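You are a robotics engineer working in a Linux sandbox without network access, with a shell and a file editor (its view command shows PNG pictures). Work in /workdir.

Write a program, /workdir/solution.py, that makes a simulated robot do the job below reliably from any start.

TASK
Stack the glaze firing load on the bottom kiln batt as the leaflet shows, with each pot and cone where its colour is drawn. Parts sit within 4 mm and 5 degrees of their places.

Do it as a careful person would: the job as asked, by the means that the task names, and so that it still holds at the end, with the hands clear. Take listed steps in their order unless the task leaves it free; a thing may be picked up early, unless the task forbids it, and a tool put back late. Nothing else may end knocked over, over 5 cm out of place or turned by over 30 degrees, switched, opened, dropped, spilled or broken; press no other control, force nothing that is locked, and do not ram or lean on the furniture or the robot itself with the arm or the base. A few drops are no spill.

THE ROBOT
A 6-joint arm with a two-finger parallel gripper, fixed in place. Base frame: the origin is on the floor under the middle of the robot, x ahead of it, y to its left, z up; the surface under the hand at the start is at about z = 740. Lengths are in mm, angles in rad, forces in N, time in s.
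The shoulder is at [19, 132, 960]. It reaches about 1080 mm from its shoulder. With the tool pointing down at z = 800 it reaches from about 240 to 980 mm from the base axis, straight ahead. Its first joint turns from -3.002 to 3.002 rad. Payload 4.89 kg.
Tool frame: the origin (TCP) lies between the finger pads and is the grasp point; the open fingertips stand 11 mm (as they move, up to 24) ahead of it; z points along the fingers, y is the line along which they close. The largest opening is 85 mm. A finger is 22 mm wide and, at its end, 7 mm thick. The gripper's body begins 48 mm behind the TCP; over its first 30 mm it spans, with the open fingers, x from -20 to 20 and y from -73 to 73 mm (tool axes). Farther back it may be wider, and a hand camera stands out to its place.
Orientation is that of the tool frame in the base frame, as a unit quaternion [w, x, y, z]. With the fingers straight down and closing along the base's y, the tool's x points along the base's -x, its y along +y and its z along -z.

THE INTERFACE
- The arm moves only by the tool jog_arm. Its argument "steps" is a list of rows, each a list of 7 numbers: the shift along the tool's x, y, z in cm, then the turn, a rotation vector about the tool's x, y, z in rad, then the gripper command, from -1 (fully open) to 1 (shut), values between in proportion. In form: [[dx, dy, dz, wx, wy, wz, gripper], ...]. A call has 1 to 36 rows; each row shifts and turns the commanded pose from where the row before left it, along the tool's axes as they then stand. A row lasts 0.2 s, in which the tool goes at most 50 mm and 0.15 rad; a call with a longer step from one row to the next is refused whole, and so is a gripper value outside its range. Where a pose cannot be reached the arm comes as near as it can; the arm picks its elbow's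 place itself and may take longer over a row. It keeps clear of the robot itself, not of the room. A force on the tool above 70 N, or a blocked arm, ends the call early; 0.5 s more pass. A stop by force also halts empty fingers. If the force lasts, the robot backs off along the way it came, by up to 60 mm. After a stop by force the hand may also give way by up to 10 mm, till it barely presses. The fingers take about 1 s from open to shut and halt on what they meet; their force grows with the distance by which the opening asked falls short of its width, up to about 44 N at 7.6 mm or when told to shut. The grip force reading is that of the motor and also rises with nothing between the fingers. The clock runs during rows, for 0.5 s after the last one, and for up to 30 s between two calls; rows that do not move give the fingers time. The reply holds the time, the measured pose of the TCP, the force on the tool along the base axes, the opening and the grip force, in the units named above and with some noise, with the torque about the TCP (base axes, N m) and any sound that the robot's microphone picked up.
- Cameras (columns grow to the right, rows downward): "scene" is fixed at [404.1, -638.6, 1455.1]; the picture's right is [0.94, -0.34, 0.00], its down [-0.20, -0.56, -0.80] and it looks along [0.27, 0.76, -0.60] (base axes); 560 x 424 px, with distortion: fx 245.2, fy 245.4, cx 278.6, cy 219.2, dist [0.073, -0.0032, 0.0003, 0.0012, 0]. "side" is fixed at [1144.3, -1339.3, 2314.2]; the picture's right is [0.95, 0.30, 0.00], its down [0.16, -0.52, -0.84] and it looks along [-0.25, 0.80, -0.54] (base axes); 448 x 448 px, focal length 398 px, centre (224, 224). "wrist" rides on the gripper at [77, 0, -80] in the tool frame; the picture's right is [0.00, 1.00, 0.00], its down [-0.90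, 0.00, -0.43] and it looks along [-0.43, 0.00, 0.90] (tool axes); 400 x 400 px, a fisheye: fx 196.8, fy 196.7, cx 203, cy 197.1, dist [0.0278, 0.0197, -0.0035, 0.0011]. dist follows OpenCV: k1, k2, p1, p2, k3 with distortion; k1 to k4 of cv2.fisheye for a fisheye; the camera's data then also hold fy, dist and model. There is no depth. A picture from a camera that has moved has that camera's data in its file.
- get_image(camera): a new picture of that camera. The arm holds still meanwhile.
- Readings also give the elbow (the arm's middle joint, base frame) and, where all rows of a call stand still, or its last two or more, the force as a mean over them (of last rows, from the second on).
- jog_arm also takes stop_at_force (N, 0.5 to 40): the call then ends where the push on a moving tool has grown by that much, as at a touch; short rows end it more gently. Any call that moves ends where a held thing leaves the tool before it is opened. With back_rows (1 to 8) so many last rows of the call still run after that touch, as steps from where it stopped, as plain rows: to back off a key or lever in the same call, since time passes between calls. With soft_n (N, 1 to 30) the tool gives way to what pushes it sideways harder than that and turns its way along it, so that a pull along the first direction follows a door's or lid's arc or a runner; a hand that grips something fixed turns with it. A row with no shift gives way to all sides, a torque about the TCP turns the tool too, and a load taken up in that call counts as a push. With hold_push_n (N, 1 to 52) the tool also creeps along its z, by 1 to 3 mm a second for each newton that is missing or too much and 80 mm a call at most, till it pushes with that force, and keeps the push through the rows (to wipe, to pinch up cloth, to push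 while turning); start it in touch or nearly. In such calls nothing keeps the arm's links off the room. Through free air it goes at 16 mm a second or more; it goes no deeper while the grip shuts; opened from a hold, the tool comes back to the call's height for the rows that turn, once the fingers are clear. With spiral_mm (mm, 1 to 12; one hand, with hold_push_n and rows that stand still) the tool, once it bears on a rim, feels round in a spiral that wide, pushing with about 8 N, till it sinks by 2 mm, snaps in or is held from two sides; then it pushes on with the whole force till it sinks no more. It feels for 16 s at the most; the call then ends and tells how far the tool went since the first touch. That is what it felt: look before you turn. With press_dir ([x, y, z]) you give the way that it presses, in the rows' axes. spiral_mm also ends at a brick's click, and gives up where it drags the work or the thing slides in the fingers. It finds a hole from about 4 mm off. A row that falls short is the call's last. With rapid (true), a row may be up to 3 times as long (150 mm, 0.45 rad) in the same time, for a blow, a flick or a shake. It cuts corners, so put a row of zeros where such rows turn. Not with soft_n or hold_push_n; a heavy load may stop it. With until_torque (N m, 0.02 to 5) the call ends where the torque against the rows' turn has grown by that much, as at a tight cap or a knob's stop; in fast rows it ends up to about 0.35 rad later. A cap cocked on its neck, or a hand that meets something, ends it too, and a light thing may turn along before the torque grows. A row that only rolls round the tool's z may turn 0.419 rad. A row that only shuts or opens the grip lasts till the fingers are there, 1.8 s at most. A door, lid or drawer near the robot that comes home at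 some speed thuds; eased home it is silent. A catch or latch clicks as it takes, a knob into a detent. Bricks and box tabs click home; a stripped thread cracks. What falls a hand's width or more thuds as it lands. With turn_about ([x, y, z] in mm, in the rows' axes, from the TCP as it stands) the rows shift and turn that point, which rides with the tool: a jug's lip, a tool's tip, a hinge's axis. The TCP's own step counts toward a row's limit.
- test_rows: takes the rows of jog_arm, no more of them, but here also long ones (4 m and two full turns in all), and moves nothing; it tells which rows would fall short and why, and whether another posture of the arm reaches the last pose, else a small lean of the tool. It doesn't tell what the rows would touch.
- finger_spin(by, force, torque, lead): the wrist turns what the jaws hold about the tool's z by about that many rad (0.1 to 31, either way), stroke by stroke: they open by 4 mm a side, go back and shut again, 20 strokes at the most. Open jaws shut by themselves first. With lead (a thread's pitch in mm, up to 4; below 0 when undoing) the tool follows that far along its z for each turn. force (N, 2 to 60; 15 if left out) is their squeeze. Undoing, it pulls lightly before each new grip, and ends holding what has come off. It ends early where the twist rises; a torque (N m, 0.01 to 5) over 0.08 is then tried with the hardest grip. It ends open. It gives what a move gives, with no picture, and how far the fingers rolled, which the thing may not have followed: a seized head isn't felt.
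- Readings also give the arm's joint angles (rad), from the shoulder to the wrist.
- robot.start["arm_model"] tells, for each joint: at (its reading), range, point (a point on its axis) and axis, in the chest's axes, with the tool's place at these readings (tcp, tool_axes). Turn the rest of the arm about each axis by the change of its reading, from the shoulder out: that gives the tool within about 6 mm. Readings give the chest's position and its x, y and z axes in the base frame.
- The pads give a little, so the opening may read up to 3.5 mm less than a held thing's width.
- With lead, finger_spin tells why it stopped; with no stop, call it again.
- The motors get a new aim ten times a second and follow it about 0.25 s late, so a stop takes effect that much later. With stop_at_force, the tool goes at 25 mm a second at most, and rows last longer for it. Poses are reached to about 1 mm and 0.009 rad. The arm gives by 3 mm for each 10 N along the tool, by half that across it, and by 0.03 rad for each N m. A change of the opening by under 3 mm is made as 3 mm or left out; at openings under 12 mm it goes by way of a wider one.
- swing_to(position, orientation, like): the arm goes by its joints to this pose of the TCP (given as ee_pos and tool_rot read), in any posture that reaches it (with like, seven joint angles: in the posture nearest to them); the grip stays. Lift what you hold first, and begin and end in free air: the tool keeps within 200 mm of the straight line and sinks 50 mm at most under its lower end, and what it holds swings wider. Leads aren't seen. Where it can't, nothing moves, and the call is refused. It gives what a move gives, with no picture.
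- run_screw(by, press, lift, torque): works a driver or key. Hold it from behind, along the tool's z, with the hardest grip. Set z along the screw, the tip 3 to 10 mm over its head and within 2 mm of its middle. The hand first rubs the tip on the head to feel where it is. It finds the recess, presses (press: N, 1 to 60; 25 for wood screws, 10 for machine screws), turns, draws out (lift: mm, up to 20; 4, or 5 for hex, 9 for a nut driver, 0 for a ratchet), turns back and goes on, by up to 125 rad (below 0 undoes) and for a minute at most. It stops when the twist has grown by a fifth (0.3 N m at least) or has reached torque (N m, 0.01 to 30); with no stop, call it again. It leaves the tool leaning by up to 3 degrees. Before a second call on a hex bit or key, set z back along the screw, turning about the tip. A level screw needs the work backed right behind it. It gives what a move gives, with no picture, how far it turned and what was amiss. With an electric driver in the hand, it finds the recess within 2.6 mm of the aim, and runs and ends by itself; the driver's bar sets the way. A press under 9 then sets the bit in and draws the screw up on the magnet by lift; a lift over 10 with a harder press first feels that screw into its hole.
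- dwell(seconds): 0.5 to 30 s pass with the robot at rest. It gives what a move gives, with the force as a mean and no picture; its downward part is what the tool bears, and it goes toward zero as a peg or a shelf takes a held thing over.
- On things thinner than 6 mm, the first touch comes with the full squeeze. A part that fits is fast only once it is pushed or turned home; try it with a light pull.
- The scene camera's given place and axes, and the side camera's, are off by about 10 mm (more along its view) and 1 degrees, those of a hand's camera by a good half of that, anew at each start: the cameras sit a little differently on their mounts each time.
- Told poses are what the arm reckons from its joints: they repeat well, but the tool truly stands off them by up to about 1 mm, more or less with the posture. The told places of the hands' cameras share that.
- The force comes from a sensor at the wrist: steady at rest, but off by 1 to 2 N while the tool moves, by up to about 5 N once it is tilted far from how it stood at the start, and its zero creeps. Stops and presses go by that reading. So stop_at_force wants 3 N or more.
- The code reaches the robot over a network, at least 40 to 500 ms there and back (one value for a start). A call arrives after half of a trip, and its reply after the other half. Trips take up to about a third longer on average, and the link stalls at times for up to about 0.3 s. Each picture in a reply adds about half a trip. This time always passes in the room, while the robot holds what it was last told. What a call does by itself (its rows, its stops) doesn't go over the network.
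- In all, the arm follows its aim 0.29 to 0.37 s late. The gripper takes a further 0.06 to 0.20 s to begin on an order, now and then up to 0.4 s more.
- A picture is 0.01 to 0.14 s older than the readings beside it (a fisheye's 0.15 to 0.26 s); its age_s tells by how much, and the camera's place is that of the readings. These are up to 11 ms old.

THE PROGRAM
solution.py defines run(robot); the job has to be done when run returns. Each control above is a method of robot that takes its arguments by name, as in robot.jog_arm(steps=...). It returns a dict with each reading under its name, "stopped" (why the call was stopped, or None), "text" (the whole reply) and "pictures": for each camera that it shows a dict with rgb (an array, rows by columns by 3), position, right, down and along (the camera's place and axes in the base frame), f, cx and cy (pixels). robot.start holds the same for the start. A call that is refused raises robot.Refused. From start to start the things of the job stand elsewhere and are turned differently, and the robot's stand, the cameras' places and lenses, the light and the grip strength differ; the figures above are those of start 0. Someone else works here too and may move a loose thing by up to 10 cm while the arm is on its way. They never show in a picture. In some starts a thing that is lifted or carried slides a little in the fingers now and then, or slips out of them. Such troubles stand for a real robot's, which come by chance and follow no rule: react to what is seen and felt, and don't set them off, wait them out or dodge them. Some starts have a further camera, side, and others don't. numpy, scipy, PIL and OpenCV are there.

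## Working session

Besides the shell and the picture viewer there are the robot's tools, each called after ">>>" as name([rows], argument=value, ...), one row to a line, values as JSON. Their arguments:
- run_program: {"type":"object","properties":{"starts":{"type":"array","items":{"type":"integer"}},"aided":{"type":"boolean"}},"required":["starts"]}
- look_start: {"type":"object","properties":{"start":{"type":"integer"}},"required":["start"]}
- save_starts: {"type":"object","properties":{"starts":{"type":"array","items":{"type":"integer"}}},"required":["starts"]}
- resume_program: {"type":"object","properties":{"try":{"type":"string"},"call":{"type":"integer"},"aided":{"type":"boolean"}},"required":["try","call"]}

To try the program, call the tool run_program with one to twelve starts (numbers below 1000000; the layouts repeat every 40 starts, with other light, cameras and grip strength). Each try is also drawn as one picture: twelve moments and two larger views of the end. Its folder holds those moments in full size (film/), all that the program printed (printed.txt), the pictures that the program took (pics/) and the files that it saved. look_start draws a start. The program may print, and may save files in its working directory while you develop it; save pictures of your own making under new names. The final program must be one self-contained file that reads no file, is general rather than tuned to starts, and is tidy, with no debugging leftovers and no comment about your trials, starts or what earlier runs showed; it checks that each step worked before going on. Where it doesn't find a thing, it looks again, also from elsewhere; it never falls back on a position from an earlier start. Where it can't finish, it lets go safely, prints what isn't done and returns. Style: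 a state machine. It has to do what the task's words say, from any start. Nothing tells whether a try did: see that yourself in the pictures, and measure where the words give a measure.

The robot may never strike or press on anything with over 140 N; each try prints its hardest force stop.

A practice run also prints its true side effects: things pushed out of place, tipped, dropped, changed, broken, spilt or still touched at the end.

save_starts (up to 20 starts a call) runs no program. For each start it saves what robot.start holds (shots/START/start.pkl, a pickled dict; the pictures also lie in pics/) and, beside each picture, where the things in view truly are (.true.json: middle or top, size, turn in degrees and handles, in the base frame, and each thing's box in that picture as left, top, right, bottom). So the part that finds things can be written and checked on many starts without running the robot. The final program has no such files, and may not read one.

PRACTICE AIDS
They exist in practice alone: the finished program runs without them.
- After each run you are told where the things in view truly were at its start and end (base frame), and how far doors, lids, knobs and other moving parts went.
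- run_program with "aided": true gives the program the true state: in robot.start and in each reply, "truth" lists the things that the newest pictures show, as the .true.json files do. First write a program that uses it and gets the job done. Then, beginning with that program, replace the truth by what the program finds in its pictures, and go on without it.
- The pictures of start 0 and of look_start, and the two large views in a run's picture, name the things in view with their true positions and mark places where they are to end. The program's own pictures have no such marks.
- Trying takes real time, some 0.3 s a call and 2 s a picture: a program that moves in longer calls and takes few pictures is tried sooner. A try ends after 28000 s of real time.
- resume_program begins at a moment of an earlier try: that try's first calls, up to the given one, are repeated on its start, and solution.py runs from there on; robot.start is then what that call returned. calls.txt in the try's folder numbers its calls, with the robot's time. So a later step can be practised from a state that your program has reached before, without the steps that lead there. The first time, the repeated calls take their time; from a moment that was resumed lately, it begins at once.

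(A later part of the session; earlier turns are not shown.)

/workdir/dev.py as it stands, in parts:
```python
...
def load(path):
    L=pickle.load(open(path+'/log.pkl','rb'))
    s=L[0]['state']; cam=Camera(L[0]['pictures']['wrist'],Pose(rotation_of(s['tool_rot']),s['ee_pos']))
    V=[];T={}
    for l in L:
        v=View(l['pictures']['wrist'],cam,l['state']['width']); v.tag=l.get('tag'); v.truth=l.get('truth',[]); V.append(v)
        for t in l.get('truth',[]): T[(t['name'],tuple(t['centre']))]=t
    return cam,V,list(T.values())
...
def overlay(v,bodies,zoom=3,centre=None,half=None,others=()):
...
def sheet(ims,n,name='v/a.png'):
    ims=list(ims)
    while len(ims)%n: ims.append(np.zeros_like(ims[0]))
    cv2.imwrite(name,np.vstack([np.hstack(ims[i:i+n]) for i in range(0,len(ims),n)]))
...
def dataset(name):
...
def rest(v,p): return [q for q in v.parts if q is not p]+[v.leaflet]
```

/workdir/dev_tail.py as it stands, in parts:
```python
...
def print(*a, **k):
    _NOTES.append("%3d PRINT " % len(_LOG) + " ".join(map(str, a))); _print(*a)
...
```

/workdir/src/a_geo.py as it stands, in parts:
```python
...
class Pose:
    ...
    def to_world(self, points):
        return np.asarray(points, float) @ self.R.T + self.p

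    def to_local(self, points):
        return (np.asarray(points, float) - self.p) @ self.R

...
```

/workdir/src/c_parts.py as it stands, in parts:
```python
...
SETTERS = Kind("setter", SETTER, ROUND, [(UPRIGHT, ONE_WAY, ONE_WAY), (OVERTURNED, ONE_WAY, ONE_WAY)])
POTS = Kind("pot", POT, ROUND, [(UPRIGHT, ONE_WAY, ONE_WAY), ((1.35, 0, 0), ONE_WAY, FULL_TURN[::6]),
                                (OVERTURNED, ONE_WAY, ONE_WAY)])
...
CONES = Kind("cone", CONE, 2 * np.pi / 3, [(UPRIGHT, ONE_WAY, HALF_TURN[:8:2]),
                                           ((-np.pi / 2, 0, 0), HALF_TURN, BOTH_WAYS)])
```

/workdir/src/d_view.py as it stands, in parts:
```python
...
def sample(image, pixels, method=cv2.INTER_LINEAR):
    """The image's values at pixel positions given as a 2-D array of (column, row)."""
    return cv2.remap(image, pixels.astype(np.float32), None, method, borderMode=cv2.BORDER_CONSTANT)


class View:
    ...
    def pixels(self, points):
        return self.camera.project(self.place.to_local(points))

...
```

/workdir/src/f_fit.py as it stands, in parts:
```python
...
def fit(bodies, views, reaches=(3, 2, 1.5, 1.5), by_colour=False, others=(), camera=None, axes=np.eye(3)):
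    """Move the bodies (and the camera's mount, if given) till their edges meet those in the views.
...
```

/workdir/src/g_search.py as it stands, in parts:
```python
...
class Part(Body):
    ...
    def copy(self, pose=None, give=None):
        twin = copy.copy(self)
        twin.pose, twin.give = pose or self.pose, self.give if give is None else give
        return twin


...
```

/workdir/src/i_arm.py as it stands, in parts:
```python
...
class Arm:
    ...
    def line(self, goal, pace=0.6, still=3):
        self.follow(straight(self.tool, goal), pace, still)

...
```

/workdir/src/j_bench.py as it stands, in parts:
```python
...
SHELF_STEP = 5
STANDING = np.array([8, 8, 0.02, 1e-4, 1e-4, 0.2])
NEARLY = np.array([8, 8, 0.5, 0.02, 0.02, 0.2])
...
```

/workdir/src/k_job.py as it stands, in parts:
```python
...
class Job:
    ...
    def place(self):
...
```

```bash
cd /workdir; ls runs/009_start0; cat runs/009_start0/notes.txt | grep -v "==" | cut -c1-220 | head -150
```

```text
calls.txt
film
film.png
log.pkl
notes.txt
pics
printed.txt
set.pkl
solution.py
 13   59 plates <775.9 34.4 740.0 y94.7 t0.0> <710.5 336.5 769.1 y88.7 t0.0> <561.6 62.3 743.5 y87.9 t60.0> 0.64 0.62 0.54
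 21   95 plates <775.5 34.4 740.0 y94.7 t0.0> <710.4 336.4 769.3 y88.6 t0.0> <561.4 62.5 743.5 y87.9 t60.0> 0.69 0.59 [0.89 -1.77 9.37 -0.32 -0.07 0.71]
 26  123 read (blue yellow teal pink green) (red white grey) [[126.62 65.50 57.57] [169.45 161.54 146.22] [89.07 86.58 81.68]]
 46  207 camera [0.86 -1.66 9.51 -0.31 -0.07 0.64] <775.5 34.5 740.0 y94.7 t0.0> <709.8 336.6 769.0 y88.8 t0.0>
 46  209 boards (<863.6 333.6 0.0 y177.9 t0.0> [156.00 248.00]) (<791.1 -228.7 0.0 y90.1 t0.0> [248.13 316.54])
 46  213 found blue pot <859.8 -171.7 749.0 y119.7 t0.0> 0.62 True
 46  216 found yellow pot <745.8 -331.5 749.0 y72.8 t0.0> 0.59 True
 46  220 found teal pot <825.2 -318.6 749.0 y160.3 t0.0> 0.57 True
 46  223 found pink pot <876.6 -239.7 749.0 y112.9 t0.0> 0.61 True
 46  225 found green pot <729.0 -123.7 749.0 y91.7 t0.0> 0.56 True
 46  229 found terracotta holder <920.1 352.2 749.0 y-124.7 t0.0> 0.73 True
 46  231 found white setter <943.0 -93.1 746.1 y92.6 t13.6> 0.59 False
 46  231 found white setter <730.1 -231.8 749.0 y101.3 t0.0> 0.51 True
 46  231 found white setter <906.1 -318.7 749.0 y53.0 t0.0> 0.45 True
 46  233 found white prop <611.2 28.4 740.0 y95.2 t0.0> 0.50 True
 46  233 found white prop <589.3 -344.2 740.0 y95.6 t0.0> 0.41 True
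 46  233 found white prop <637.1 -174.7 749.0 y89.5 t0.0> 0.37 True
 46  233 found red cone <826.1 394.8 748.9 y-150.2 t0.6> 0.54 False
 46  234 found white cone <823.4 274.3 752.0 y89.0 t0.0> 0.64 True
 46  235 found grey cone <824.5 334.5 749.0 y92.1 t0.0> 0.55 True
 46  238 plan step 2: white setter at [-60.0, 32.0] on the batt <730.1 -231.8 749.0 y101.3 t0.0> 0.82 ((0 0.00) 0.00) [-0.52 0.77 1.50 2.27 1.57 -0.98]
 48  277 locate [-0.31 0.09 0.00] 0.58 0.92 94 (0.93 0.90 0.98 0.90 0.78 0.95 0.77)
 51  293 gripped <-0.2 0.5 0.2 y-0.1 t0.3> [-0.70 0.30 0.60] 50.40 25.70
 55  315 in hand True ([0.40 -0.07 -0.02] -0.43 0.45) ([-2.17 0.03 5.30] 1.09 0.53) 50.40
 55  315 track batt <0.2 0.0 0.0 y-0.0 t0.0> 0.86 250
 57  326 touch True [-0.38 -0.58 0.13] [-0.10 0.20 0.60]
 60  333 track batt <-0.2 0.1 0.0 y0.0 t0.0> 0.90 300
 60  333 check <-0.7 -0.3 0.0 y30.6 t0.0> (0.76 0.00) 0.50 94
 60  334 plan step 2: white setter at [0.0, -36.0] on the batt <906.1 -318.7 749.0 y53.0 t0.0> 0.83 ((0 0.14) 0.00) [-0.51 1.15 0.77 2.06 1.55 -0.13]
 62  341 locate [0.13 -0.33 0.00] 0.61 0.86 95 (0.94 0.74 0.84 0.99 0.87)
 65  354 gripped <-0.1 -0.5 -1.0 y0.5 t0.1> [-0.30 0.30 1.00] 50.40 26.00
 69  373 in hand True ([0.56 -0.01 -0.02] -0.57 0.52) ([-3.28 -0.10 6.74] 0.07 0.60) 50.40
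 69  373 track batt <0.3 -0.2 -0.0 y0.0 t0.0> 0.77 229
 71  382 touch True [0.46 0.21 0.12] [0.00 0.00 1.50]
 74  389 track batt <-0.1 0.2 -0.0 y0.0 t0.0> 0.78 271
 74  389 check <-0.1 -0.8 0.0 y-16.3 t0.0> (0.83 0.00) 0.55 95
 74  390 plan step 2: white setter at [60.0, 32.0] on the batt <943.0 -93.1 746.1 y92.6 t13.6> 0.85 ((0 -0.14) 0.00) [-0.15 1.19 0.72 2.01 1.94 -1.82]
 76  398 locate [0.23 0.28 0.14] 0.64 0.94 94 (0.74 0.82 0.95)
 79  411 gripped <-0.8 0.7 0.3 y0.3 t0.4> [-0.50 0.00 1.00] 50.00 24.90
 83  432 in hand True ([-0.25 0.03 0.01] 0.11 0.56) ([-0.12 0.08 -0.10] 0.52 0.58) 50.00
 83  432 track batt <0.2 0.3 -0.0 y-0.0 t0.0> 0.68 189
 85  443 touch True [0.81 -0.78 0.87] [-0.50 0.30 0.30]
 88  450 track batt <-0.3 -0.1 -0.0 y-0.0 t0.0> 0.82 277
 88  450 check <-1.3 -1.4 0.0 y-163.6 t0.0> (1.91 0.00) 0.56 93
 88  453 plan step 3: blue pot at [-60.0, 32.0] on the batt <859.8 -171.7 749.0 y119.7 t0.0> 0.62 ((0 0.00) 0.00) [-0.38 0.97 1.03 2.00 1.57 0.41]
 90  466 locate [-0.04 -0.18 -0.00] 0.73 0.87 109 (0.87 0.97 0.97 0.68)
 93  479 gripped <0.0 -0.2 -0.1 y-0.2 t0.5> [-0.40 0.20 0.60] 46.00 25.70
 97  499 in hand True ([0.28 -0.20 0.03] -0.81 0.59) ([0.17 -0.22 0.09] -1.02 0.61) 46.00
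 97  499 track batt <-0.1 -0.0 -0.0 y-0.0 t0.0> 0.87 267
 99  511 touch True [-0.01 -0.55 -0.18] [-0.20 -0.30 1.30]
102  517 track batt <-0.0 -0.0 -0.0 y-0.0 t0.0> 0.91 293
102  517 check <-0.6 -0.4 -0.0 y31.7 t0.0> (0.74 0.00) 0.58 94
102  520 plan step 3: yellow pot at [0.0, -36.0] on the batt <745.8 -331.5 749.0 y72.8 t0.0> 0.62 ((0 0.00) 0.00) [-0.63 0.84 1.28 2.12 1.57 -1.11]
104  530 locate [-0.43 -0.33 0.00] 0.77 0.97 110 (0.98 0.99 0.93 0.77)
107  544 gripped <-0.2 -0.2 0.4 y0.0 t0.3> [-0.70 0.10 0.50] 46.00 25.80
111  561 in hand True ([0.29 -0.14 -0.13] -0.20 0.67) ([0.69 -0.14 -0.72] -0.24 0.72) 46.00
111  561 track batt <0.1 -0.1 -0.0 y0.1 t0.0> 0.78 210
113  571 touch True [0.25 0.07 0.38] [0.30 0.00 1.30]
116  578 track batt <0.1 -0.2 -0.0 y0.0 t0.0> 0.82 235
116  578 check <-0.4 -0.9 0.0 y5.3 t0.0> (0.99 0.00) 0.69 96
116  580 plan step 3: teal pot at [60.0, 32.0] on the batt <825.2 -318.6 749.0 y160.3 t0.0> 0.63 ((0 0.00) 0.00) [-0.56 0.99 0.97 1.97 1.57 -0.47]
118  588 locate [0.05 -0.28 -0.00] 0.76 0.98 109 (0.99 0.74)
121  601 gripped <0.3 -0.0 0.6 y0.4 t0.2> [-0.50 0.30 0.50] 45.60 25.70
125  620 in hand True ([0.62 -0.08 0.00] -0.35 0.61) ([0.72 -0.08 -0.24] -0.49 0.61) 45.60
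125  620 track batt <-0.3 0.1 -0.0 y-0.0 t0.0> 0.70 220
127  631 touch True [-0.16 -0.75 0.16] [-0.20 0.10 1.30]
130  638 track batt <0.1 -0.3 -0.0 y-0.0 t0.0> 0.77 270
130  638 check <-1.0 -0.1 0.0 y92.4 t0.0> (0.96 0.00) 0.68 94
130  642 plan step 4: white prop at [0.0, 58.0] on the batt <611.2 28.4 740.0 y95.2 t0.0> 0.81 ((0 0.00) 0.00) [-0.19 0.45 2.00 2.45 1.57 2.60]
132  658 locate [-0.04 -0.13 0.00] 0.62 0.83 127 (0.89)
135  669 gripped <0.3 0.1 0.4 y0.2 t0.1> [-0.60 0.80 0.70] 25.60 25.90
139  683 in hand True ([-1.01 -0.16 -0.01] 0.06 0.64) ([-1.25 -0.15 0.24] 0.29 0.64) 25.60
139  683 track batt <-0.3 0.6 -0.0 y-0.0 t0.0> 0.75 204
141  690 in hand True ([0.11 0.06 0.01] 0.08 0.58) ([-0.45 0.06 0.64] 0.61 0.59) 25.60
141  690 track batt <0.2 0.1 -0.0 y-0.0 t0.0> 0.73 173
142  699 probe 0 True [-0.35 0.04 0.57] [-0.50 0.60 0.60]
145  707 track batt <0.0 -0.4 -0.0 y-0.0 t0.0> 0.78 218
145  707 check <-0.3 -0.3 -0.0 y17.5 t0.0> (0.45 0.00) 0.65 126
145  709 plan step 4: white prop at [-88.0, -58.0] on the batt <637.1 -174.7 749.0 y89.5 t0.0> 0.61 ((0 0.00) 0.00) [-0.52 0.52 1.84 2.36 1.57 0.28]
147  720 locate [-0.33 0.13 0.00] 0.51 0.82 128 (0.97 0.98)
150  731 gripped <0.4 0.1 1.0 y0.0 t0.3> [-0.30 0.40 0.40] 26.00 25.80
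154  747 in hand True ([0.03 -0.07 0.01] 0.26 0.60) ([-0.28 -0.05 0.41] 0.59 0.61) 26.00
154  747 track batt <0.2 -0.0 -0.0 y0.1 t0.0> 0.80 181
156  752 in hand True ([0.08 0.04 0.05] -0.04 0.54) ([-0.76 0.09 0.88] 0.41 0.58) 26.00
156  752 track batt <-0.1 -0.2 -0.0 y-0.0 t0.0> 0.83 165
158  761 probe 0 True [-0.43 -0.23 4.82] [-1.40 0.20 -0.80]
161  768 in hand True ([-0.04 0.04 0.04] 0.02 0.54) ([-0.82 0.07 0.80] 0.50 0.58) 26.00
161  768 track batt <-0.0 0.0 -0.0 y-0.0 t0.0> 0.81 165
166  789 probe 1 True [-0.53 0.24 0.19] [-0.60 0.30 1.20]
169  796 track batt <-0.0 0.3 -0.0 y0.0 t0.0> 0.83 195
169  796 check <-0.5 -0.1 -0.0 y15.6 t0.0> (0.47 0.00) 0.60 127
169  798 plan step 4: white prop at [88.0, -58.0] on the batt <589.3 -344.2 740.0 y95.6 t0.0> 0.60 ((0 0.00) 0.00) [-0.79 0.59 1.75 2.34 1.57 -0.63]
171  808 locate [-0.68 -0.36 0.00] 0.73 0.86 127 (0.98)
174  820 gripped <-0.3 0.4 0.4 y-0.2 t0.2> [-0.10 0.70 0.50] 26.00 26.20
178  838 in hand True ([0.43 -0.20 0.02] 0.46 0.60) ([-0.19 -0.14 0.72] 1.15 0.63) 26.00
178  838 track batt <0.1 -0.2 -0.0 y-0.1 t0.0> 0.72 175
180  843 in hand True ([-0.17 0.03 0.03] 0.33 0.45) ([-0.71 -0.03 0.76] 0.74 0.48) 26.00
180  843 track batt <-0.1 -0.1 -0.0 y0.0 t0.0> 0.71 156
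183  858 probe 0 True [0.14 0.01 0.16] [-0.20 0.90 0.80]
186  865 track batt <-0.1 -0.0 -0.0 y-0.0 t0.0> 0.83 189
186  865 check <-0.1 -0.4 0.0 y47.4 t0.0> (0.39 0.00) 0.59 126
192  884 track batt <-0.0 0.2 -0.0 y0.1 t0.0> 0.80 737
192  884 review step 2: white setter at [-60.0, 32.0] on the batt <-0.5 -0.2 -0.0 y-5.0 t0.0> 0.62 159
192  884 review step 2: white setter at [0.0, -36.0] on the batt <-0.1 -1.2 0.0 y0.1 t0.0> 0.59 196
192  884 review step 2: white setter at [60.0, 32.0] on the batt <-1.1 -1.4 0.0 y1.7 t0.0> 0.57 184
192  884 review step 3: blue pot at [-60.0, 32.0] on the batt <-0.7 -0.5 0.0 y1.6 t0.0> 0.67 294
192  884 review step 3: yellow pot at [0.0, -36.0] on the batt <-0.2 -1.0 0.0 y-1.9 t0.0> 0.69 311
192  885 review step 3: teal pot at [60.0, 32.0] on the batt <-1.0 -0.4 0.0 y0.6 t0.0> 0.62 295
192  885 review step 4: white prop at [0.0, 58.0] on the batt <-0.3 -0.2 0.0 y-1.1 t0.0> 0.58 359
192  885 review step 4: white prop at [-88.0, -58.0] on the batt <-0.6 -0.5 0.0 y3.0 t0.0> 0.60 279
192  885 review step 4: white prop at [88.0, -58.0] on the batt <-0.2 -0.6 0.0 y0.0 t0.0> 0.58 315
192  885 plan step 5: white shelf at [0.0, 0.0] on the batt <709.8 336.6 769.0 y88.8 t0.0> 0.24 ((0 0.00 4.71) 0.00) [0.29 0.79 1.41 2.20 1.57 0.31]
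194  892 locate [-0.22 -0.10 0.47] 0.89 0.92 389 (0.95 0.99 0.98 0.89)
197  906 gripped <-0.1 -0.0 0.1 y-0.0 t0.4> [-1.20 0.10 0.30] 29.60 21.20
201  926 in hand True ([-0.58 0.02 -0.00] 0.14 0.77) ([-0.58 0.02 -0.00] 0.14 0.77) 29.60
201  926 track batt <0.0 -0.2 -0.0 y0.0 t0.0> 0.94 46
203  932 in hand True ([-0.01 -0.03 -0.01] -0.01 0.76) ([-0.00 -0.03 -0.02] -0.01 0.76) 29.60
203  932 track batt <-0.2 0.2 -0.0 y-0.0 t0.0> 0.94 46
205  945 probe 0 True [0.01 -0.42 0.83] [-0.60 0.80 -1.30]
208  953 track batt <-0.2 -0.1 -0.0 y-0.0 t0.0> 0.94 46
208  953 check <-0.6 -0.5 0.0 y0.0 t0.0> (0.82 0.00) 0.56 419
208  954 plan step 6: green pot at [66.0, 36.0] on the shelf <729.0 -123.7 749.0 y91.7 t0.0> 0.60 ((0 0.00) 0.00) [-0.38 0.68 1.59 2.27 1.57 -1.72]
210  963 locate [-0.14 -0.07 0.00] 0.72 0.97 109 (0.96)
213  976 gripped <-0.7 0.0 0.0 y0.1 t0.3> [0.00 0.10 1.10] 46.00 26.30
217  993 in hand True ([-0.93 -0.28 -0.00] -0.36 0.65) ([-0.32 -0.28 -1.33] -0.85 0.67) 46.00
217  993 track shelf <0.2 0.1 0.0 y-0.0 t0.0> 0.75 381
219 1004 touch True [0.14 -0.23 0.70] [0.00 0.20 1.10]
222 1012 track shelf <0.2 -0.1 0.0 y0.0 t0.0> 0.81 426
222 1013 check <-0.7 -0.6 0.0 y20.7 t0.0> (0.92 0.00) 0.74 109
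222 1015 plan step 6: pink pot at [-66.0, 36.0] on the shelf <876.6 -239.7 749.0 y112.9 t0.0> 0.63 ((0 0.00) 0.00) [-0.44 1.06 0.85 1.91 1.57 -0.58]
224 1025 locate [0.33 -0.12 0.00] 0.75 0.97 108 (0.97)
227 1039 gripped <0.2 -0.4 -0.4 y0.1 t0.4> [-0.40 0.40 0.50] 45.60 25.80
231 1055 in hand True ([0.78 -0.20 0.01] -0.14 0.69) ([0.75 -0.20 0.06] -0.15 0.69) 45.60
231 1055 track shelf <-0.3 0.1 0.0 y0.0 t0.0> 0.61 249
233 1066 touch True [0.27 0.09 0.27] [0.00 0.20 1.10]
236 1075 track shelf <0.2 -0.6 0.0 y0.0 t0.0> 0.68 350
236 1075 check <-0.3 -0.4 0.0 y28.2 t0.0> (0.47 0.00) 0.69 109
236 1075 plan step 7: terracotta holder at [0.0, -48.0] on the shelf <920.1 352.2 749.0 y-124.7 t0.0> 1.13 ((0 -0.28 0.00) 0.00) [0.19 1.17 0.76 2.13 1.38 2.38]
238 1085 locate [-0.09 0.18 0.00] 0.73 0.84 160 (0.85 0.99 0.99 0.94)
241 1097 gripped <-0.3 -0.3 0.3 y-0.3 t0.5> [0.00 1.00 0.10] 27.90 34.50
245 1122 in hand True ([-0.60 -0.20 0.04] -0.86 0.70) ([-0.86 -0.22 0.44] -1.45 0.73) 27.90
245 1122 track shelf <-0.4 0.8 0.0 y-0.2 t0.0> 0.81 212
247 1135 touch True [0.29 -0.09 0.82] [-0.40 0.50 1.20]
250 1143 track shelf <0.1 -0.1 0.0 y0.1 t0.0> 0.86 338
250 1143 check <-0.9 -1.1 -0.0 y180.0 t0.0> (1.47 0.00) 0.80 160
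250 1146 plan step 8: white cone at [0.0, 0.0] on the holder <823.4 274.3 752.0 y89.0 t0.0> 2.16 ((0 0.00 4.19) 0.00) [0.18 0.95 1.07 2.03 1.57 0.72]
252 1156 locate [-1.58 0.27 -0.00] 0.69 0.97 82 (0.99 0.99 0.97)
255 1166 gripped <-0.3 0.2 0.5 y-0.0 t0.2> [-0.20 -0.20 1.20] 13.70 31.40
259 1184 in hand False ([1.83 -0.40 0.05] -0.34 0.42) ([-3.36 -0.15 4.45] 1.05 0.63) 13.70
259 1184 track holder <0.1 -0.2 0.0 y0.1 t0.0> 0.88 180
```

```bash
cd /workdir; export OMP_NUM_THREADS=1 OPENBLAS_NUM_THREADS=1; cat > t.py <<'E'
from dev import *
ims=[]
for name in ['009_start0','009_start5']:
    cam,V=dataset(name)
    for kind,n in ((SETTERS,1),(CONES,1),(POTS,1)):
        vs=[v for v in V if v.state=='place' and v.part.kind is kind][:n]
        for v in vs:
            c=v.part.centre
            ims.append(overlay(v,[],4,c,60)); 
            ims.append(overlay(v,[v.part],4,c,60))
sheet(ims,4)
E
python t.py
```

```text
(no output)
```

View /workdir/v/a.png

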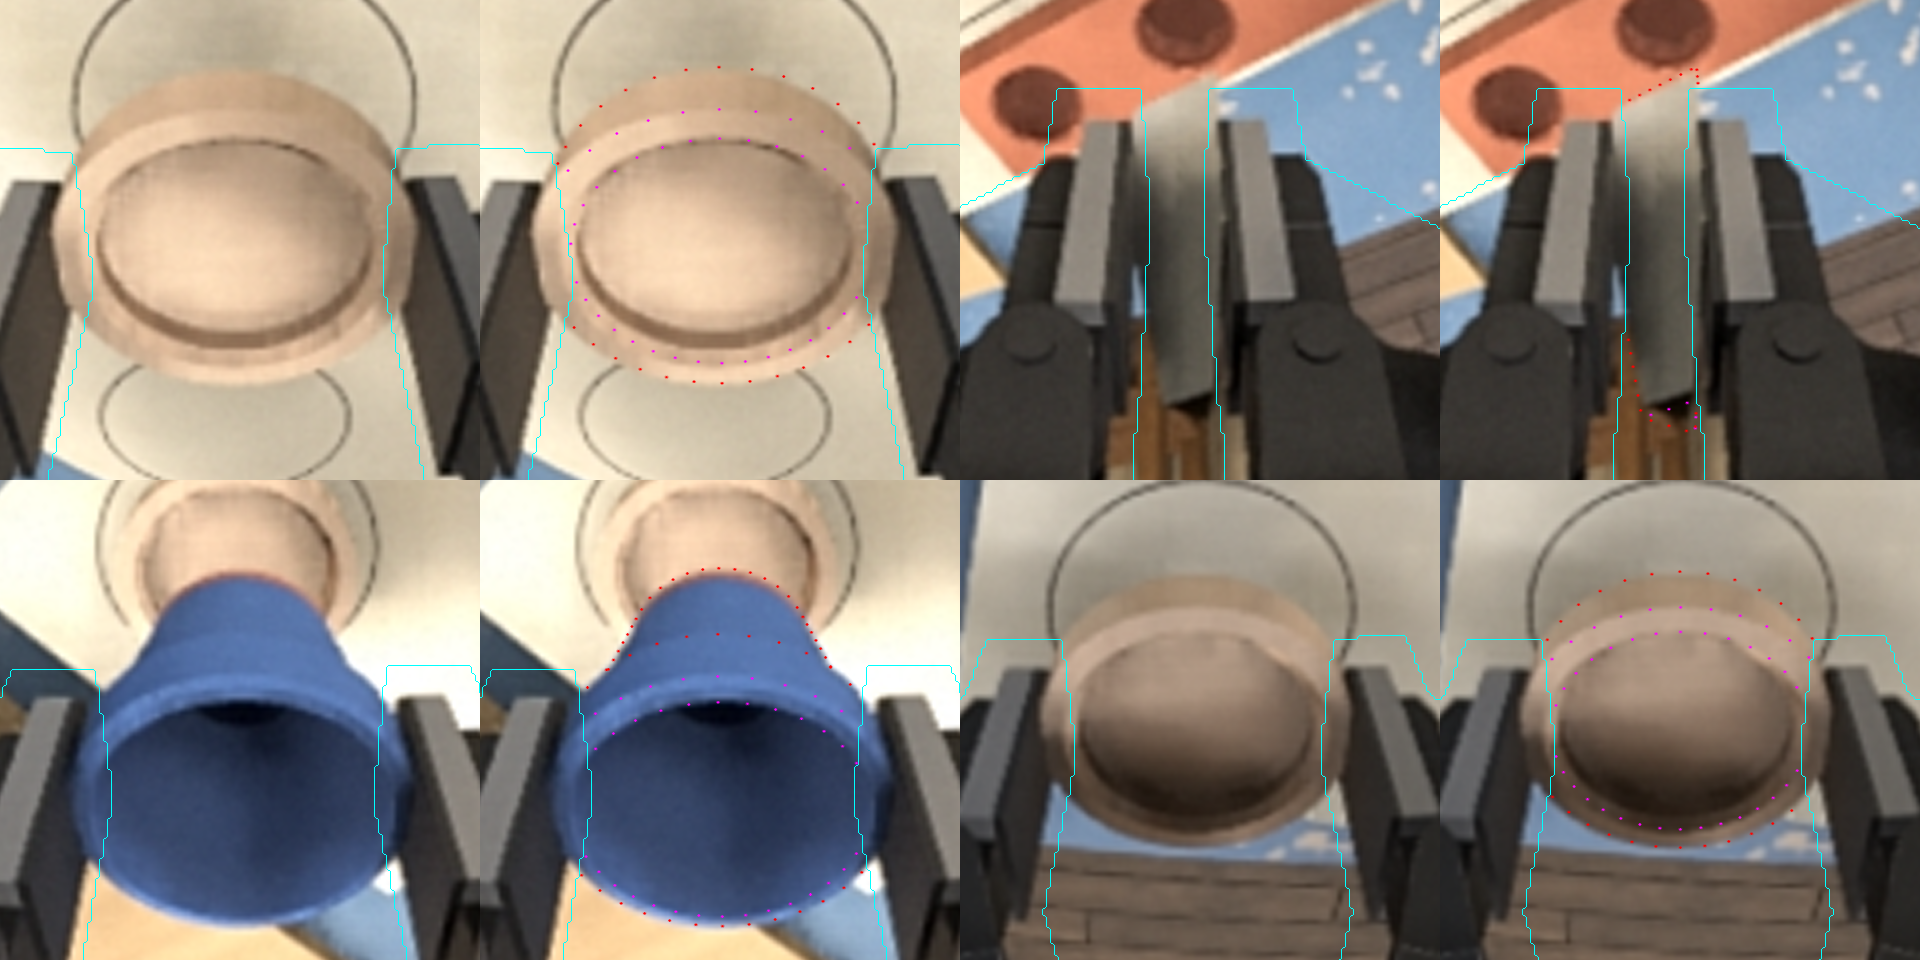

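```bash
cd /workdir; export OMP_NUM_THREADS=1 OPENBLAS_NUM_THREADS=1; cat > t.py <<'E'
from dev import *
rs=np.arange(14,29,.1); zs=np.arange(-2,14,.1)
acc={k:[] for k in ('far','near','side')}
for name in ['009_start0','009_start1','009_start2','009_start3','009_start6']:
    cam,V=dataset(name)
    for v in V:
        for p in v.parts:
            if p.kind is SETTERS and p.pose.tilt<0.02 and not p.held and np.linalg.norm(p.centre-v.place.p)<260:
                if any(q.kind is POTS and np.linalg.norm(q.centre-p.centre)<30 for q in v.parts): continue
                q=p.copy(give=STANDING if 'STANDING' in globals() else np.array([3,3,.02,1e-4,1e-4,.2])); fit([q],[v],(2,1.5,1.5),others=rest(v,p))
                if q.support<.45 or q.seen<85: continue
                e=q.pose.to_local(v.place.p); a0=np.arctan2(e[1],e[0]); el=np.degrees(np.arctan2(e[2],np.hypot(*e[:2])))
                g=v.rgb.mean(2); g=np.log(g+5)
                for k,angs in (('far',np.pi+np.linspace(-.6,.6,9)),('near',np.linspace(-.6,.6,9)),('side',np.r_[np.linspace(1.3,1.8,5),-np.linspace(1.3,1.8,5)])):
                    m=0
                    for a in angs:
                        R,Z=np.meshgrid(rs,zs); P=np.stack([R*np.cos(a0+a),R*np.sin(a0+a),Z],-1)
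                        im=sample(g,v.pixels(q.pose.to_world(P)),cv2.INTER_CUBIC); m=m+im/len(angs)
                    acc[k].append((el,np.gradient(m,axis=1)))
ims=[]
for k in acc:
    els=np.array([e for e,_ in acc[k]]); print(k,len(els),np.percentile(els,[0,25,50,75,100]))
    for lo,hi in((0,50),(50,66),(66,90),(0,90)):
        m=np.mean([g for e,g in acc[k] if lo<e<=hi],0)
        im=np.clip(128+m*14000,0,255).astype(np.uint8)[::-1]; im=cv2.cvtColor(cv2.resize(im,None,fx=3,fy=2),cv2.COLOR_GRAY2BGR)
        for r in range(14,29):
            cv2.line(im,(int((r-14)*30),0),(int((r-14)*30),8),(0,0,255)); cv2.putText(im,str(r),(int((r-14)*30)-8,20),0,.35,(0,0,255))
        for z in range(-2,14):
            y=int((13.9-z)*20); cv2.line(im,(0,y),(im.shape[1],y),(0,160,0)) if z in(0,5,11) else None; cv2.putText(im,str(z),(0,y),0,.35,(0,0,255))
        ims.append(im)
sheet(ims,4)
E
python t.py
```

```text
far 62 [26.03348914 54.54935989 65.03760215 67.6129389  74.4816779 ]
near 62 [26.03348914 54.54935989 65.03760215 67.6129389  74.4816779 ]
side 62 [26.03348914 54.54935989 65.03760215 67.6129389  74.4816779 ]
```

View /workdir/v/a.png

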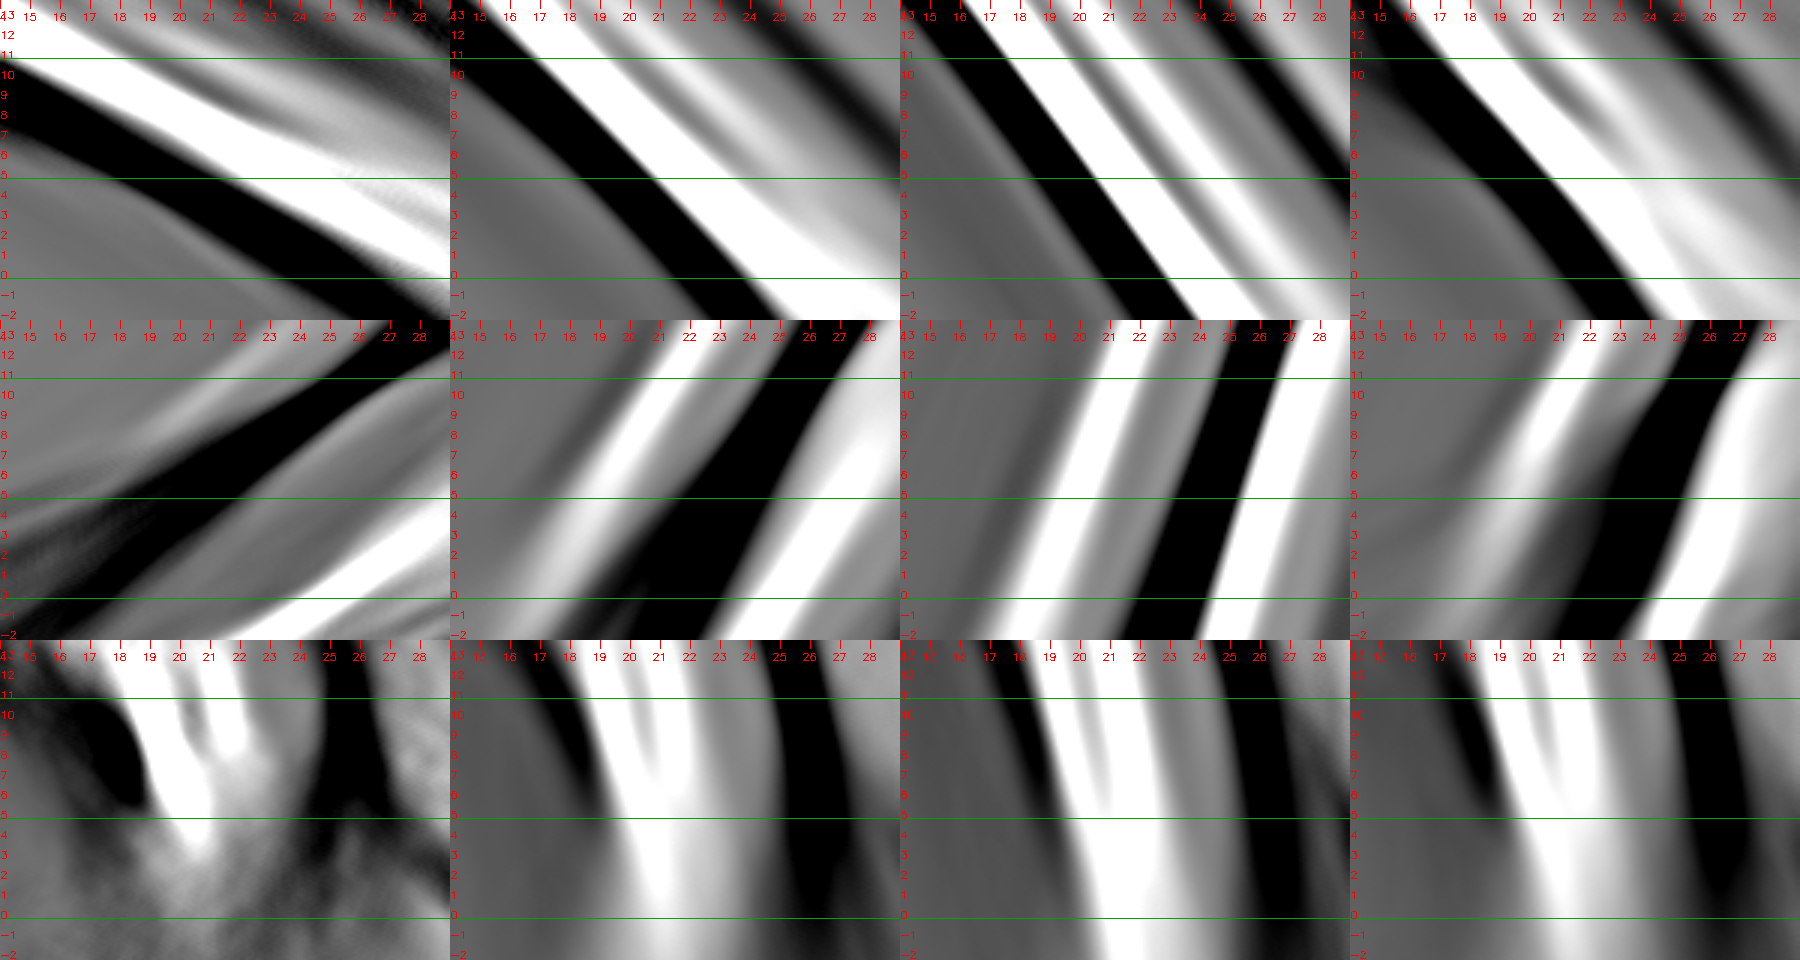

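```bash
cd /workdir; grep -E "in hand|touch|probe|PRINT|gripped|check" runs/009_start6/notes.txt | cut -c1-170 | head -70; python - <<'E'
import json
T=json.load(open('/workdir/shots/0/pics/000_scene.true.json')) if __import__('os').path.exists('/workdir/shots/0/pics/000_scene.true.json') else None
import glob
print(glob.glob('/workdir/shots/0/*')+glob.glob('/workdir/shots/0/*/*'))
for t in (T if isinstance(T,list) else T.get('things',T)): print({k:v for k,v in t.items() if k!='box'})
E
```

```text
 51  285 gripped <0.5 0.1 -0.0 y0.3 t0.1> [0.30 -0.20 0.40] 50.80 35.20
 55  305 in hand True ([0.72 0.12 -0.03] -0.45 0.39) ([-1.53 -0.22 5.19] 0.99 0.45) 50.80
 57  316 touch True [-0.60 -0.15 0.25] [0.10 -0.90 0.90]
 60  324 check <-0.0 0.1 0.0 y-88.1 t0.0> (0.11 0.00) 0.61 93
 65  350 gripped <-0.7 0.0 0.1 y0.2 t0.2> [0.30 -1.00 0.50] 50.80 27.90
 69  369 in hand True ([-0.64 0.06 -0.11] -0.51 0.37) ([0.29 0.14 -1.92] -0.51 0.47) 50.80
 71  378 touch True [-0.49 0.20 0.37] [0.10 -1.00 0.90]
 74  386 check <0.3 0.1 0.0 y-59.9 t0.0> (0.26 0.00) 0.56 81
 79  411 gripped <0.4 -0.4 0.2 y0.1 t0.1> [0.90 -1.30 0.50] 49.20 20.40
 83  431 in hand True ([0.56 -0.20 0.00] -0.05 0.58) ([-0.35 -0.08 1.12] -0.39 0.57) 49.20
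 85  442 touch True [0.03 -0.04 0.55] [0.60 -2.10 1.40]
 88  451 check <-1.0 -0.4 0.0 y30.8 t0.0> (1.08 0.00) 0.59 95
 93  479 gripped <0.3 0.1 0.5 y-0.1 t0.2> [0.70 -0.20 0.70] 46.00 34.80
 97  496 in hand True ([0.64 0.12 -0.00] -0.63 0.60) ([0.65 0.11 -0.08] -0.78 0.60) 46.00
 99  507 touch True [0.19 -0.06 0.17] [0.30 -0.30 0.70]
102  515 check <-1.1 -0.3 0.0 y-75.6 t0.0> (1.10 0.00) 0.66 91
107  540 gripped <-0.2 -0.3 -0.2 y0.1 t0.4> [-0.10 -0.90 0.30] 46.00 34.60
111  559 in hand True ([0.34 0.06 -0.00] -0.47 0.60) ([0.40 0.06 -0.20] -0.62 0.61) 46.00
113  569 touch True [0.09 0.18 0.07] [0.00 -0.90 0.60]
116  577 check <-0.7 -0.2 0.0 y-1.4 t0.0> (0.69 0.00) 0.64 91
121  599 gripped <0.1 0.2 0.0 y-0.4 t0.3> [0.40 -0.90 0.60] 45.20 26.70
125  621 in hand True ([1.01 0.13 -0.06] 0.08 0.59) ([1.36 0.12 -0.74] 0.02 0.62) 45.20
127  632 touch True [0.02 0.25 -0.15] [0.20 -0.80 0.30]
130  641 check <-0.8 -0.2 0.0 y-59.0 t0.0> (0.78 0.00) 0.72 91
135  667 gripped <-0.1 -0.1 0.5 y-0.0 t0.3> [0.40 -1.30 0.00] 26.00 34.30
139  684 in hand True ([0.21 0.06 0.03] 0.34 0.55) ([-0.47 0.05 0.78] 0.97 0.59) 26.00
141  689 in hand True ([-0.10 0.19 0.04] 0.08 0.54) ([-0.73 0.21 0.77] 0.64 0.57) 26.00
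146  711 probe 0 True [-0.44 0.26 -0.07] [-0.50 -1.20 0.60]
149  718 check <-0.6 -0.4 0.0 y-58.4 t0.0> (0.68 0.00) 0.49 127
154  739 gripped <-0.0 -0.8 0.1 y0.0 t0.3> [0.20 -1.30 0.40] 26.00 34.80
156 PRINT pick: stopped in row 4: the held thing left the tool; the commanded pose is now the measured one
162  769 recheck white prop <527.3 -294.7 739.4 y27.5 t0.3> 0.54
167  801 gripped <-0.1 0.1 0.8 y-0.1 t0.3> [-0.20 -0.70 0.70] 45.60 34.60
171  815 in hand False ([-0.77 -0.01 -0.02] -0.21 0.10) ([-2.35 0.31 -1.98] -5.44 0.47) 45.60
173  824 touch True [-0.03 1.17 3.58] [0.30 -0.80 1.10]
176  833 check <-0.8 0.3 0.0 y-0.9 t0.0> (0.87 0.00) 0.72 91
181  857 gripped <0.1 0.8 0.2 y-0.1 t0.3> [0.30 -0.80 0.80] 25.60 34.40
185  877 in hand True ([-0.36 -0.04 -0.03] 0.84 0.57) ([-0.70 0.21 0.37] 1.35 0.60) 25.60
187  883 in hand True ([-0.06 0.07 -0.01] 0.20 0.50) ([-0.21 0.21 0.15] 0.37 0.51) 25.60
192  902 probe 0 True [-0.07 -0.00 5.17] [-0.10 -1.10 -0.70]
195  910 in hand True ([-0.02 0.22 0.01] 0.11 0.52) ([-0.18 0.22 0.22] 0.24 0.52) 25.60
197  920 probe 1 True [-0.82 0.50 6.76] [-0.90 0.00 0.70]
203  942 probe 2 True [-0.52 0.40 6.96] [-1.10 0.00 0.20]
206  954 probe 3 True [-0.17 0.74 6.87] [-0.60 -1.40 -0.40]
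212  977 probe 4 True [-1.61 1.15 5.67] [-1.00 -0.80 -0.30]
215  989 probe 5 True [-1.61 0.09 5.67] [-0.10 -0.50 0.20]
218 1002 probe 6 True [-1.22 -0.10 6.36] [-1.10 0.00 0.10]
222 1017 probe 7 True [-0.22 -0.70 7.16] [-1.30 -0.10 0.00]
228 1038 probe 8 True [2.79 -0.05 9.07] [0.00 -0.60 0.40]
234 1058 probe 9 True [0.88 1.10 7.96] [-1.50 -0.90 0.00]
238 1073 probe 10 True [-0.11 1.35 7.17] [-0.60 -0.80 0.20]
242 1087 probe 11 True [-1.11 1.65 6.47] [-1.00 -1.00 -0.30]
248 1113 probe 12 True [-2.21 1.19 0.37] [0.20 -1.00 0.30]
251 1122 check <-0.1 -0.9 0.0 y-89.9 t0.0> (0.91 0.00) 0.56 126
256 1145 gripped <-0.6 -0.2 0.9 y-0.3 t0.3> [-2.00 -0.50 0.10] 26.00 34.30
260 1172 in hand True ([-1.40 -0.08 -0.04] 0.88 0.40) ([-1.74 -0.08 0.75] 2.89 0.49) 25.60
262 1178 in hand True ([-0.25 0.06 0.04] 0.06 0.43) ([-1.57 0.08 1.47] 0.65 0.51) 25.60
265 1189 probe 0 True [-0.24 -0.06 11.43] [0.80 -1.40 1.40]
268 1198 in hand True ([0.12 0.00 0.02] 0.33 0.44) ([-1.84 0.09 1.83] 0.42 0.53) 25.60
270 1206 probe 1 True [0.42 -0.28 11.27] [0.30 -2.00 1.00]
274 1220 probe 2 True [1.72 -0.18 11.37] [0.60 -1.70 0.40]
280 1239 probe 3 True [1.22 0.52 11.57] [0.40 -1.50 1.10]
286 1259 probe 4 True [-1.08 0.52 11.37] [0.90 -1.90 1.00]
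291 1276 probe 5 True [-0.68 0.02 11.37] [0.90 -1.80 1.00]
295 1289 probe 6 True [-0.58 -1.28 11.17] [0.30 -2.00 1.20]
300 1306 probe 7 True [0.12 -0.58 11.27] [0.50 -1.90 1.00]
303 1315 probe 8 True [1.72 -0.28 11.27] [0.60 -2.10 1.10]
306 1326 probe 9 True [1.82 1.12 11.27] [0.50 -2.40 1.10]
312 1345 probe 10 True [0.12 2.12 11.37] [0.90 -1.60 1.00]
318 1366 probe 11 True [-0.18 1.82 11.27] [0.20 -1.40 0.70]
['/workdir/shots/0/start.pkl', '/workdir/shots/0/pics', '/workdir/shots/0/pics/000_wrist.true.json', '/workdir/shots/0/pics/000_scene.png', '/workdir/shots/0/pics/000_side.true.json', '/workdir/shots/0/pics/000_wrist.json', '/workdir/shots/0/pics/000_scene.json', '/workdir/shots/0/pics/000_scene.true.json', '/workdir/shots/0/pics/000_wrist.png', '/workdir/shots/0/pics/000_side.json', '/workdir/shots/0/pics/000_side.png']
{'name': 'bottom kiln batt', 'centre': [774.0, 35.0, 750.0], 'size': [220.0, 160.0, 21.0], 'yaw': 95.0, 'tilt': 0, 'foot_top_z': [740.0, 761.0]}
{'name': 'kiln prop', 'centre': [588.0, -344.0, 776.0], 'size': [26.0, 26.0, 73.0], 'yaw': 131.0, 'tilt': 0, 'foot_top_z': [740.0, 813.0]}
{'name': 'round setter', 'centre': [905.0, -318.0, 754.0], 'size': [51.0, 51.0, 11.0], 'yaw': 90.0, 'tilt': 0, 'foot_top_z': [749.0, 760.0]}
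{'name': 'kiln prop', 'centre': [636.0, -174.0, 785.0], 'size': [26.0, 26.0, 73.0], 'yaw': 84.0, 'tilt': 0, 'foot_top_z': [749.0, 822.0]}
{'name': 'round setter', 'centre': [729.0, -231.0, 754.0], 'size': [51.0, 51.0, 11.0], 'yaw': 17.0, 'tilt': 0, 'foot_top_z': [749.0, 760.0]}
{'name': 'kiln prop', 'centre': [610.0, 29.0, 776.0], 'size': [26.0, 26.0, 73.0], 'yaw': -146.0, 'tilt': 0, 'foot_top_z': [740.0, 813.0]}
{'name': 'round setter', 'centre': [942.0, -91.0, 751.0], 'size': [51.0, 51.0, 11.0], 'yaw': 81.0, 'tilt': 14, 'foot_top_z': [739.0, 764.0]}
{'name': 'blue thumb pot', 'centre': [859.0, -171.0, 771.0], 'size': [46.0, 45.0, 44.0], 'yaw': -7.0, 'tilt': 0, 'foot_top_z': [749.0, 793.0]}
{'name': 'yellow thumb pot', 'centre': [745.0, -331.0, 771.0], 'size': [46.0, 45.0, 44.0], 'yaw': -10.0, 'tilt': 0, 'foot_top_z': [749.0, 793.0]}
{'name': 'teal thumb pot', 'centre': [824.0, -318.0, 771.0], 'size': [46.0, 45.0, 44.0], 'yaw': 90.0, 'tilt': 0, 'foot_top_z': [749.0, 793.0]}
{'name': 'pink thumb pot', 'centre': [876.0, -239.0, 771.0], 'size': [46.0, 45.0, 44.0], 'yaw': -81.0, 'tilt': 0, 'foot_top_z': [749.0, 793.0]}
{'name': 'green thumb pot', 'centre': [728.0, -123.0, 771.0], 'size': [46.0, 45.0, 44.0], 'yaw': -92.0, 'tilt': 0, 'foot_top_z': [749.0, 793.0]}
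{'name': 'perforated shelf', 'centre': [709.0, 337.0, 773.0], 'size': [210.0, 150.0, 8.0], 'yaw': 89.0, 'tilt': 0, 'foot_top_z': [769.0, 777.0]}
{'name': 'cone holder', 'centre': [919.0, 353.0, 757.0], 'size': [104.0, 28.0, 16.0], 'yaw': 55.0, 'tilt': 0, 'foot_top_z': [749.0, 765.0]}
{'name': 'red firing cone', 'centre': [827.0, 395.0, 779.0], 'size': [16.0, 13.0, 60.0], 'yaw': 89.0, 'tilt': 0, 'foot_top_z': [749.0, 809.0]}
{'name': 'white firing cone', 'centre': [825.0, 275.0, 779.0], 'size': [16.0, 13.0, 60.0], 'yaw': 89.0, 'tilt': 0, 'foot_top_z': [749.0, 809.0]}
```

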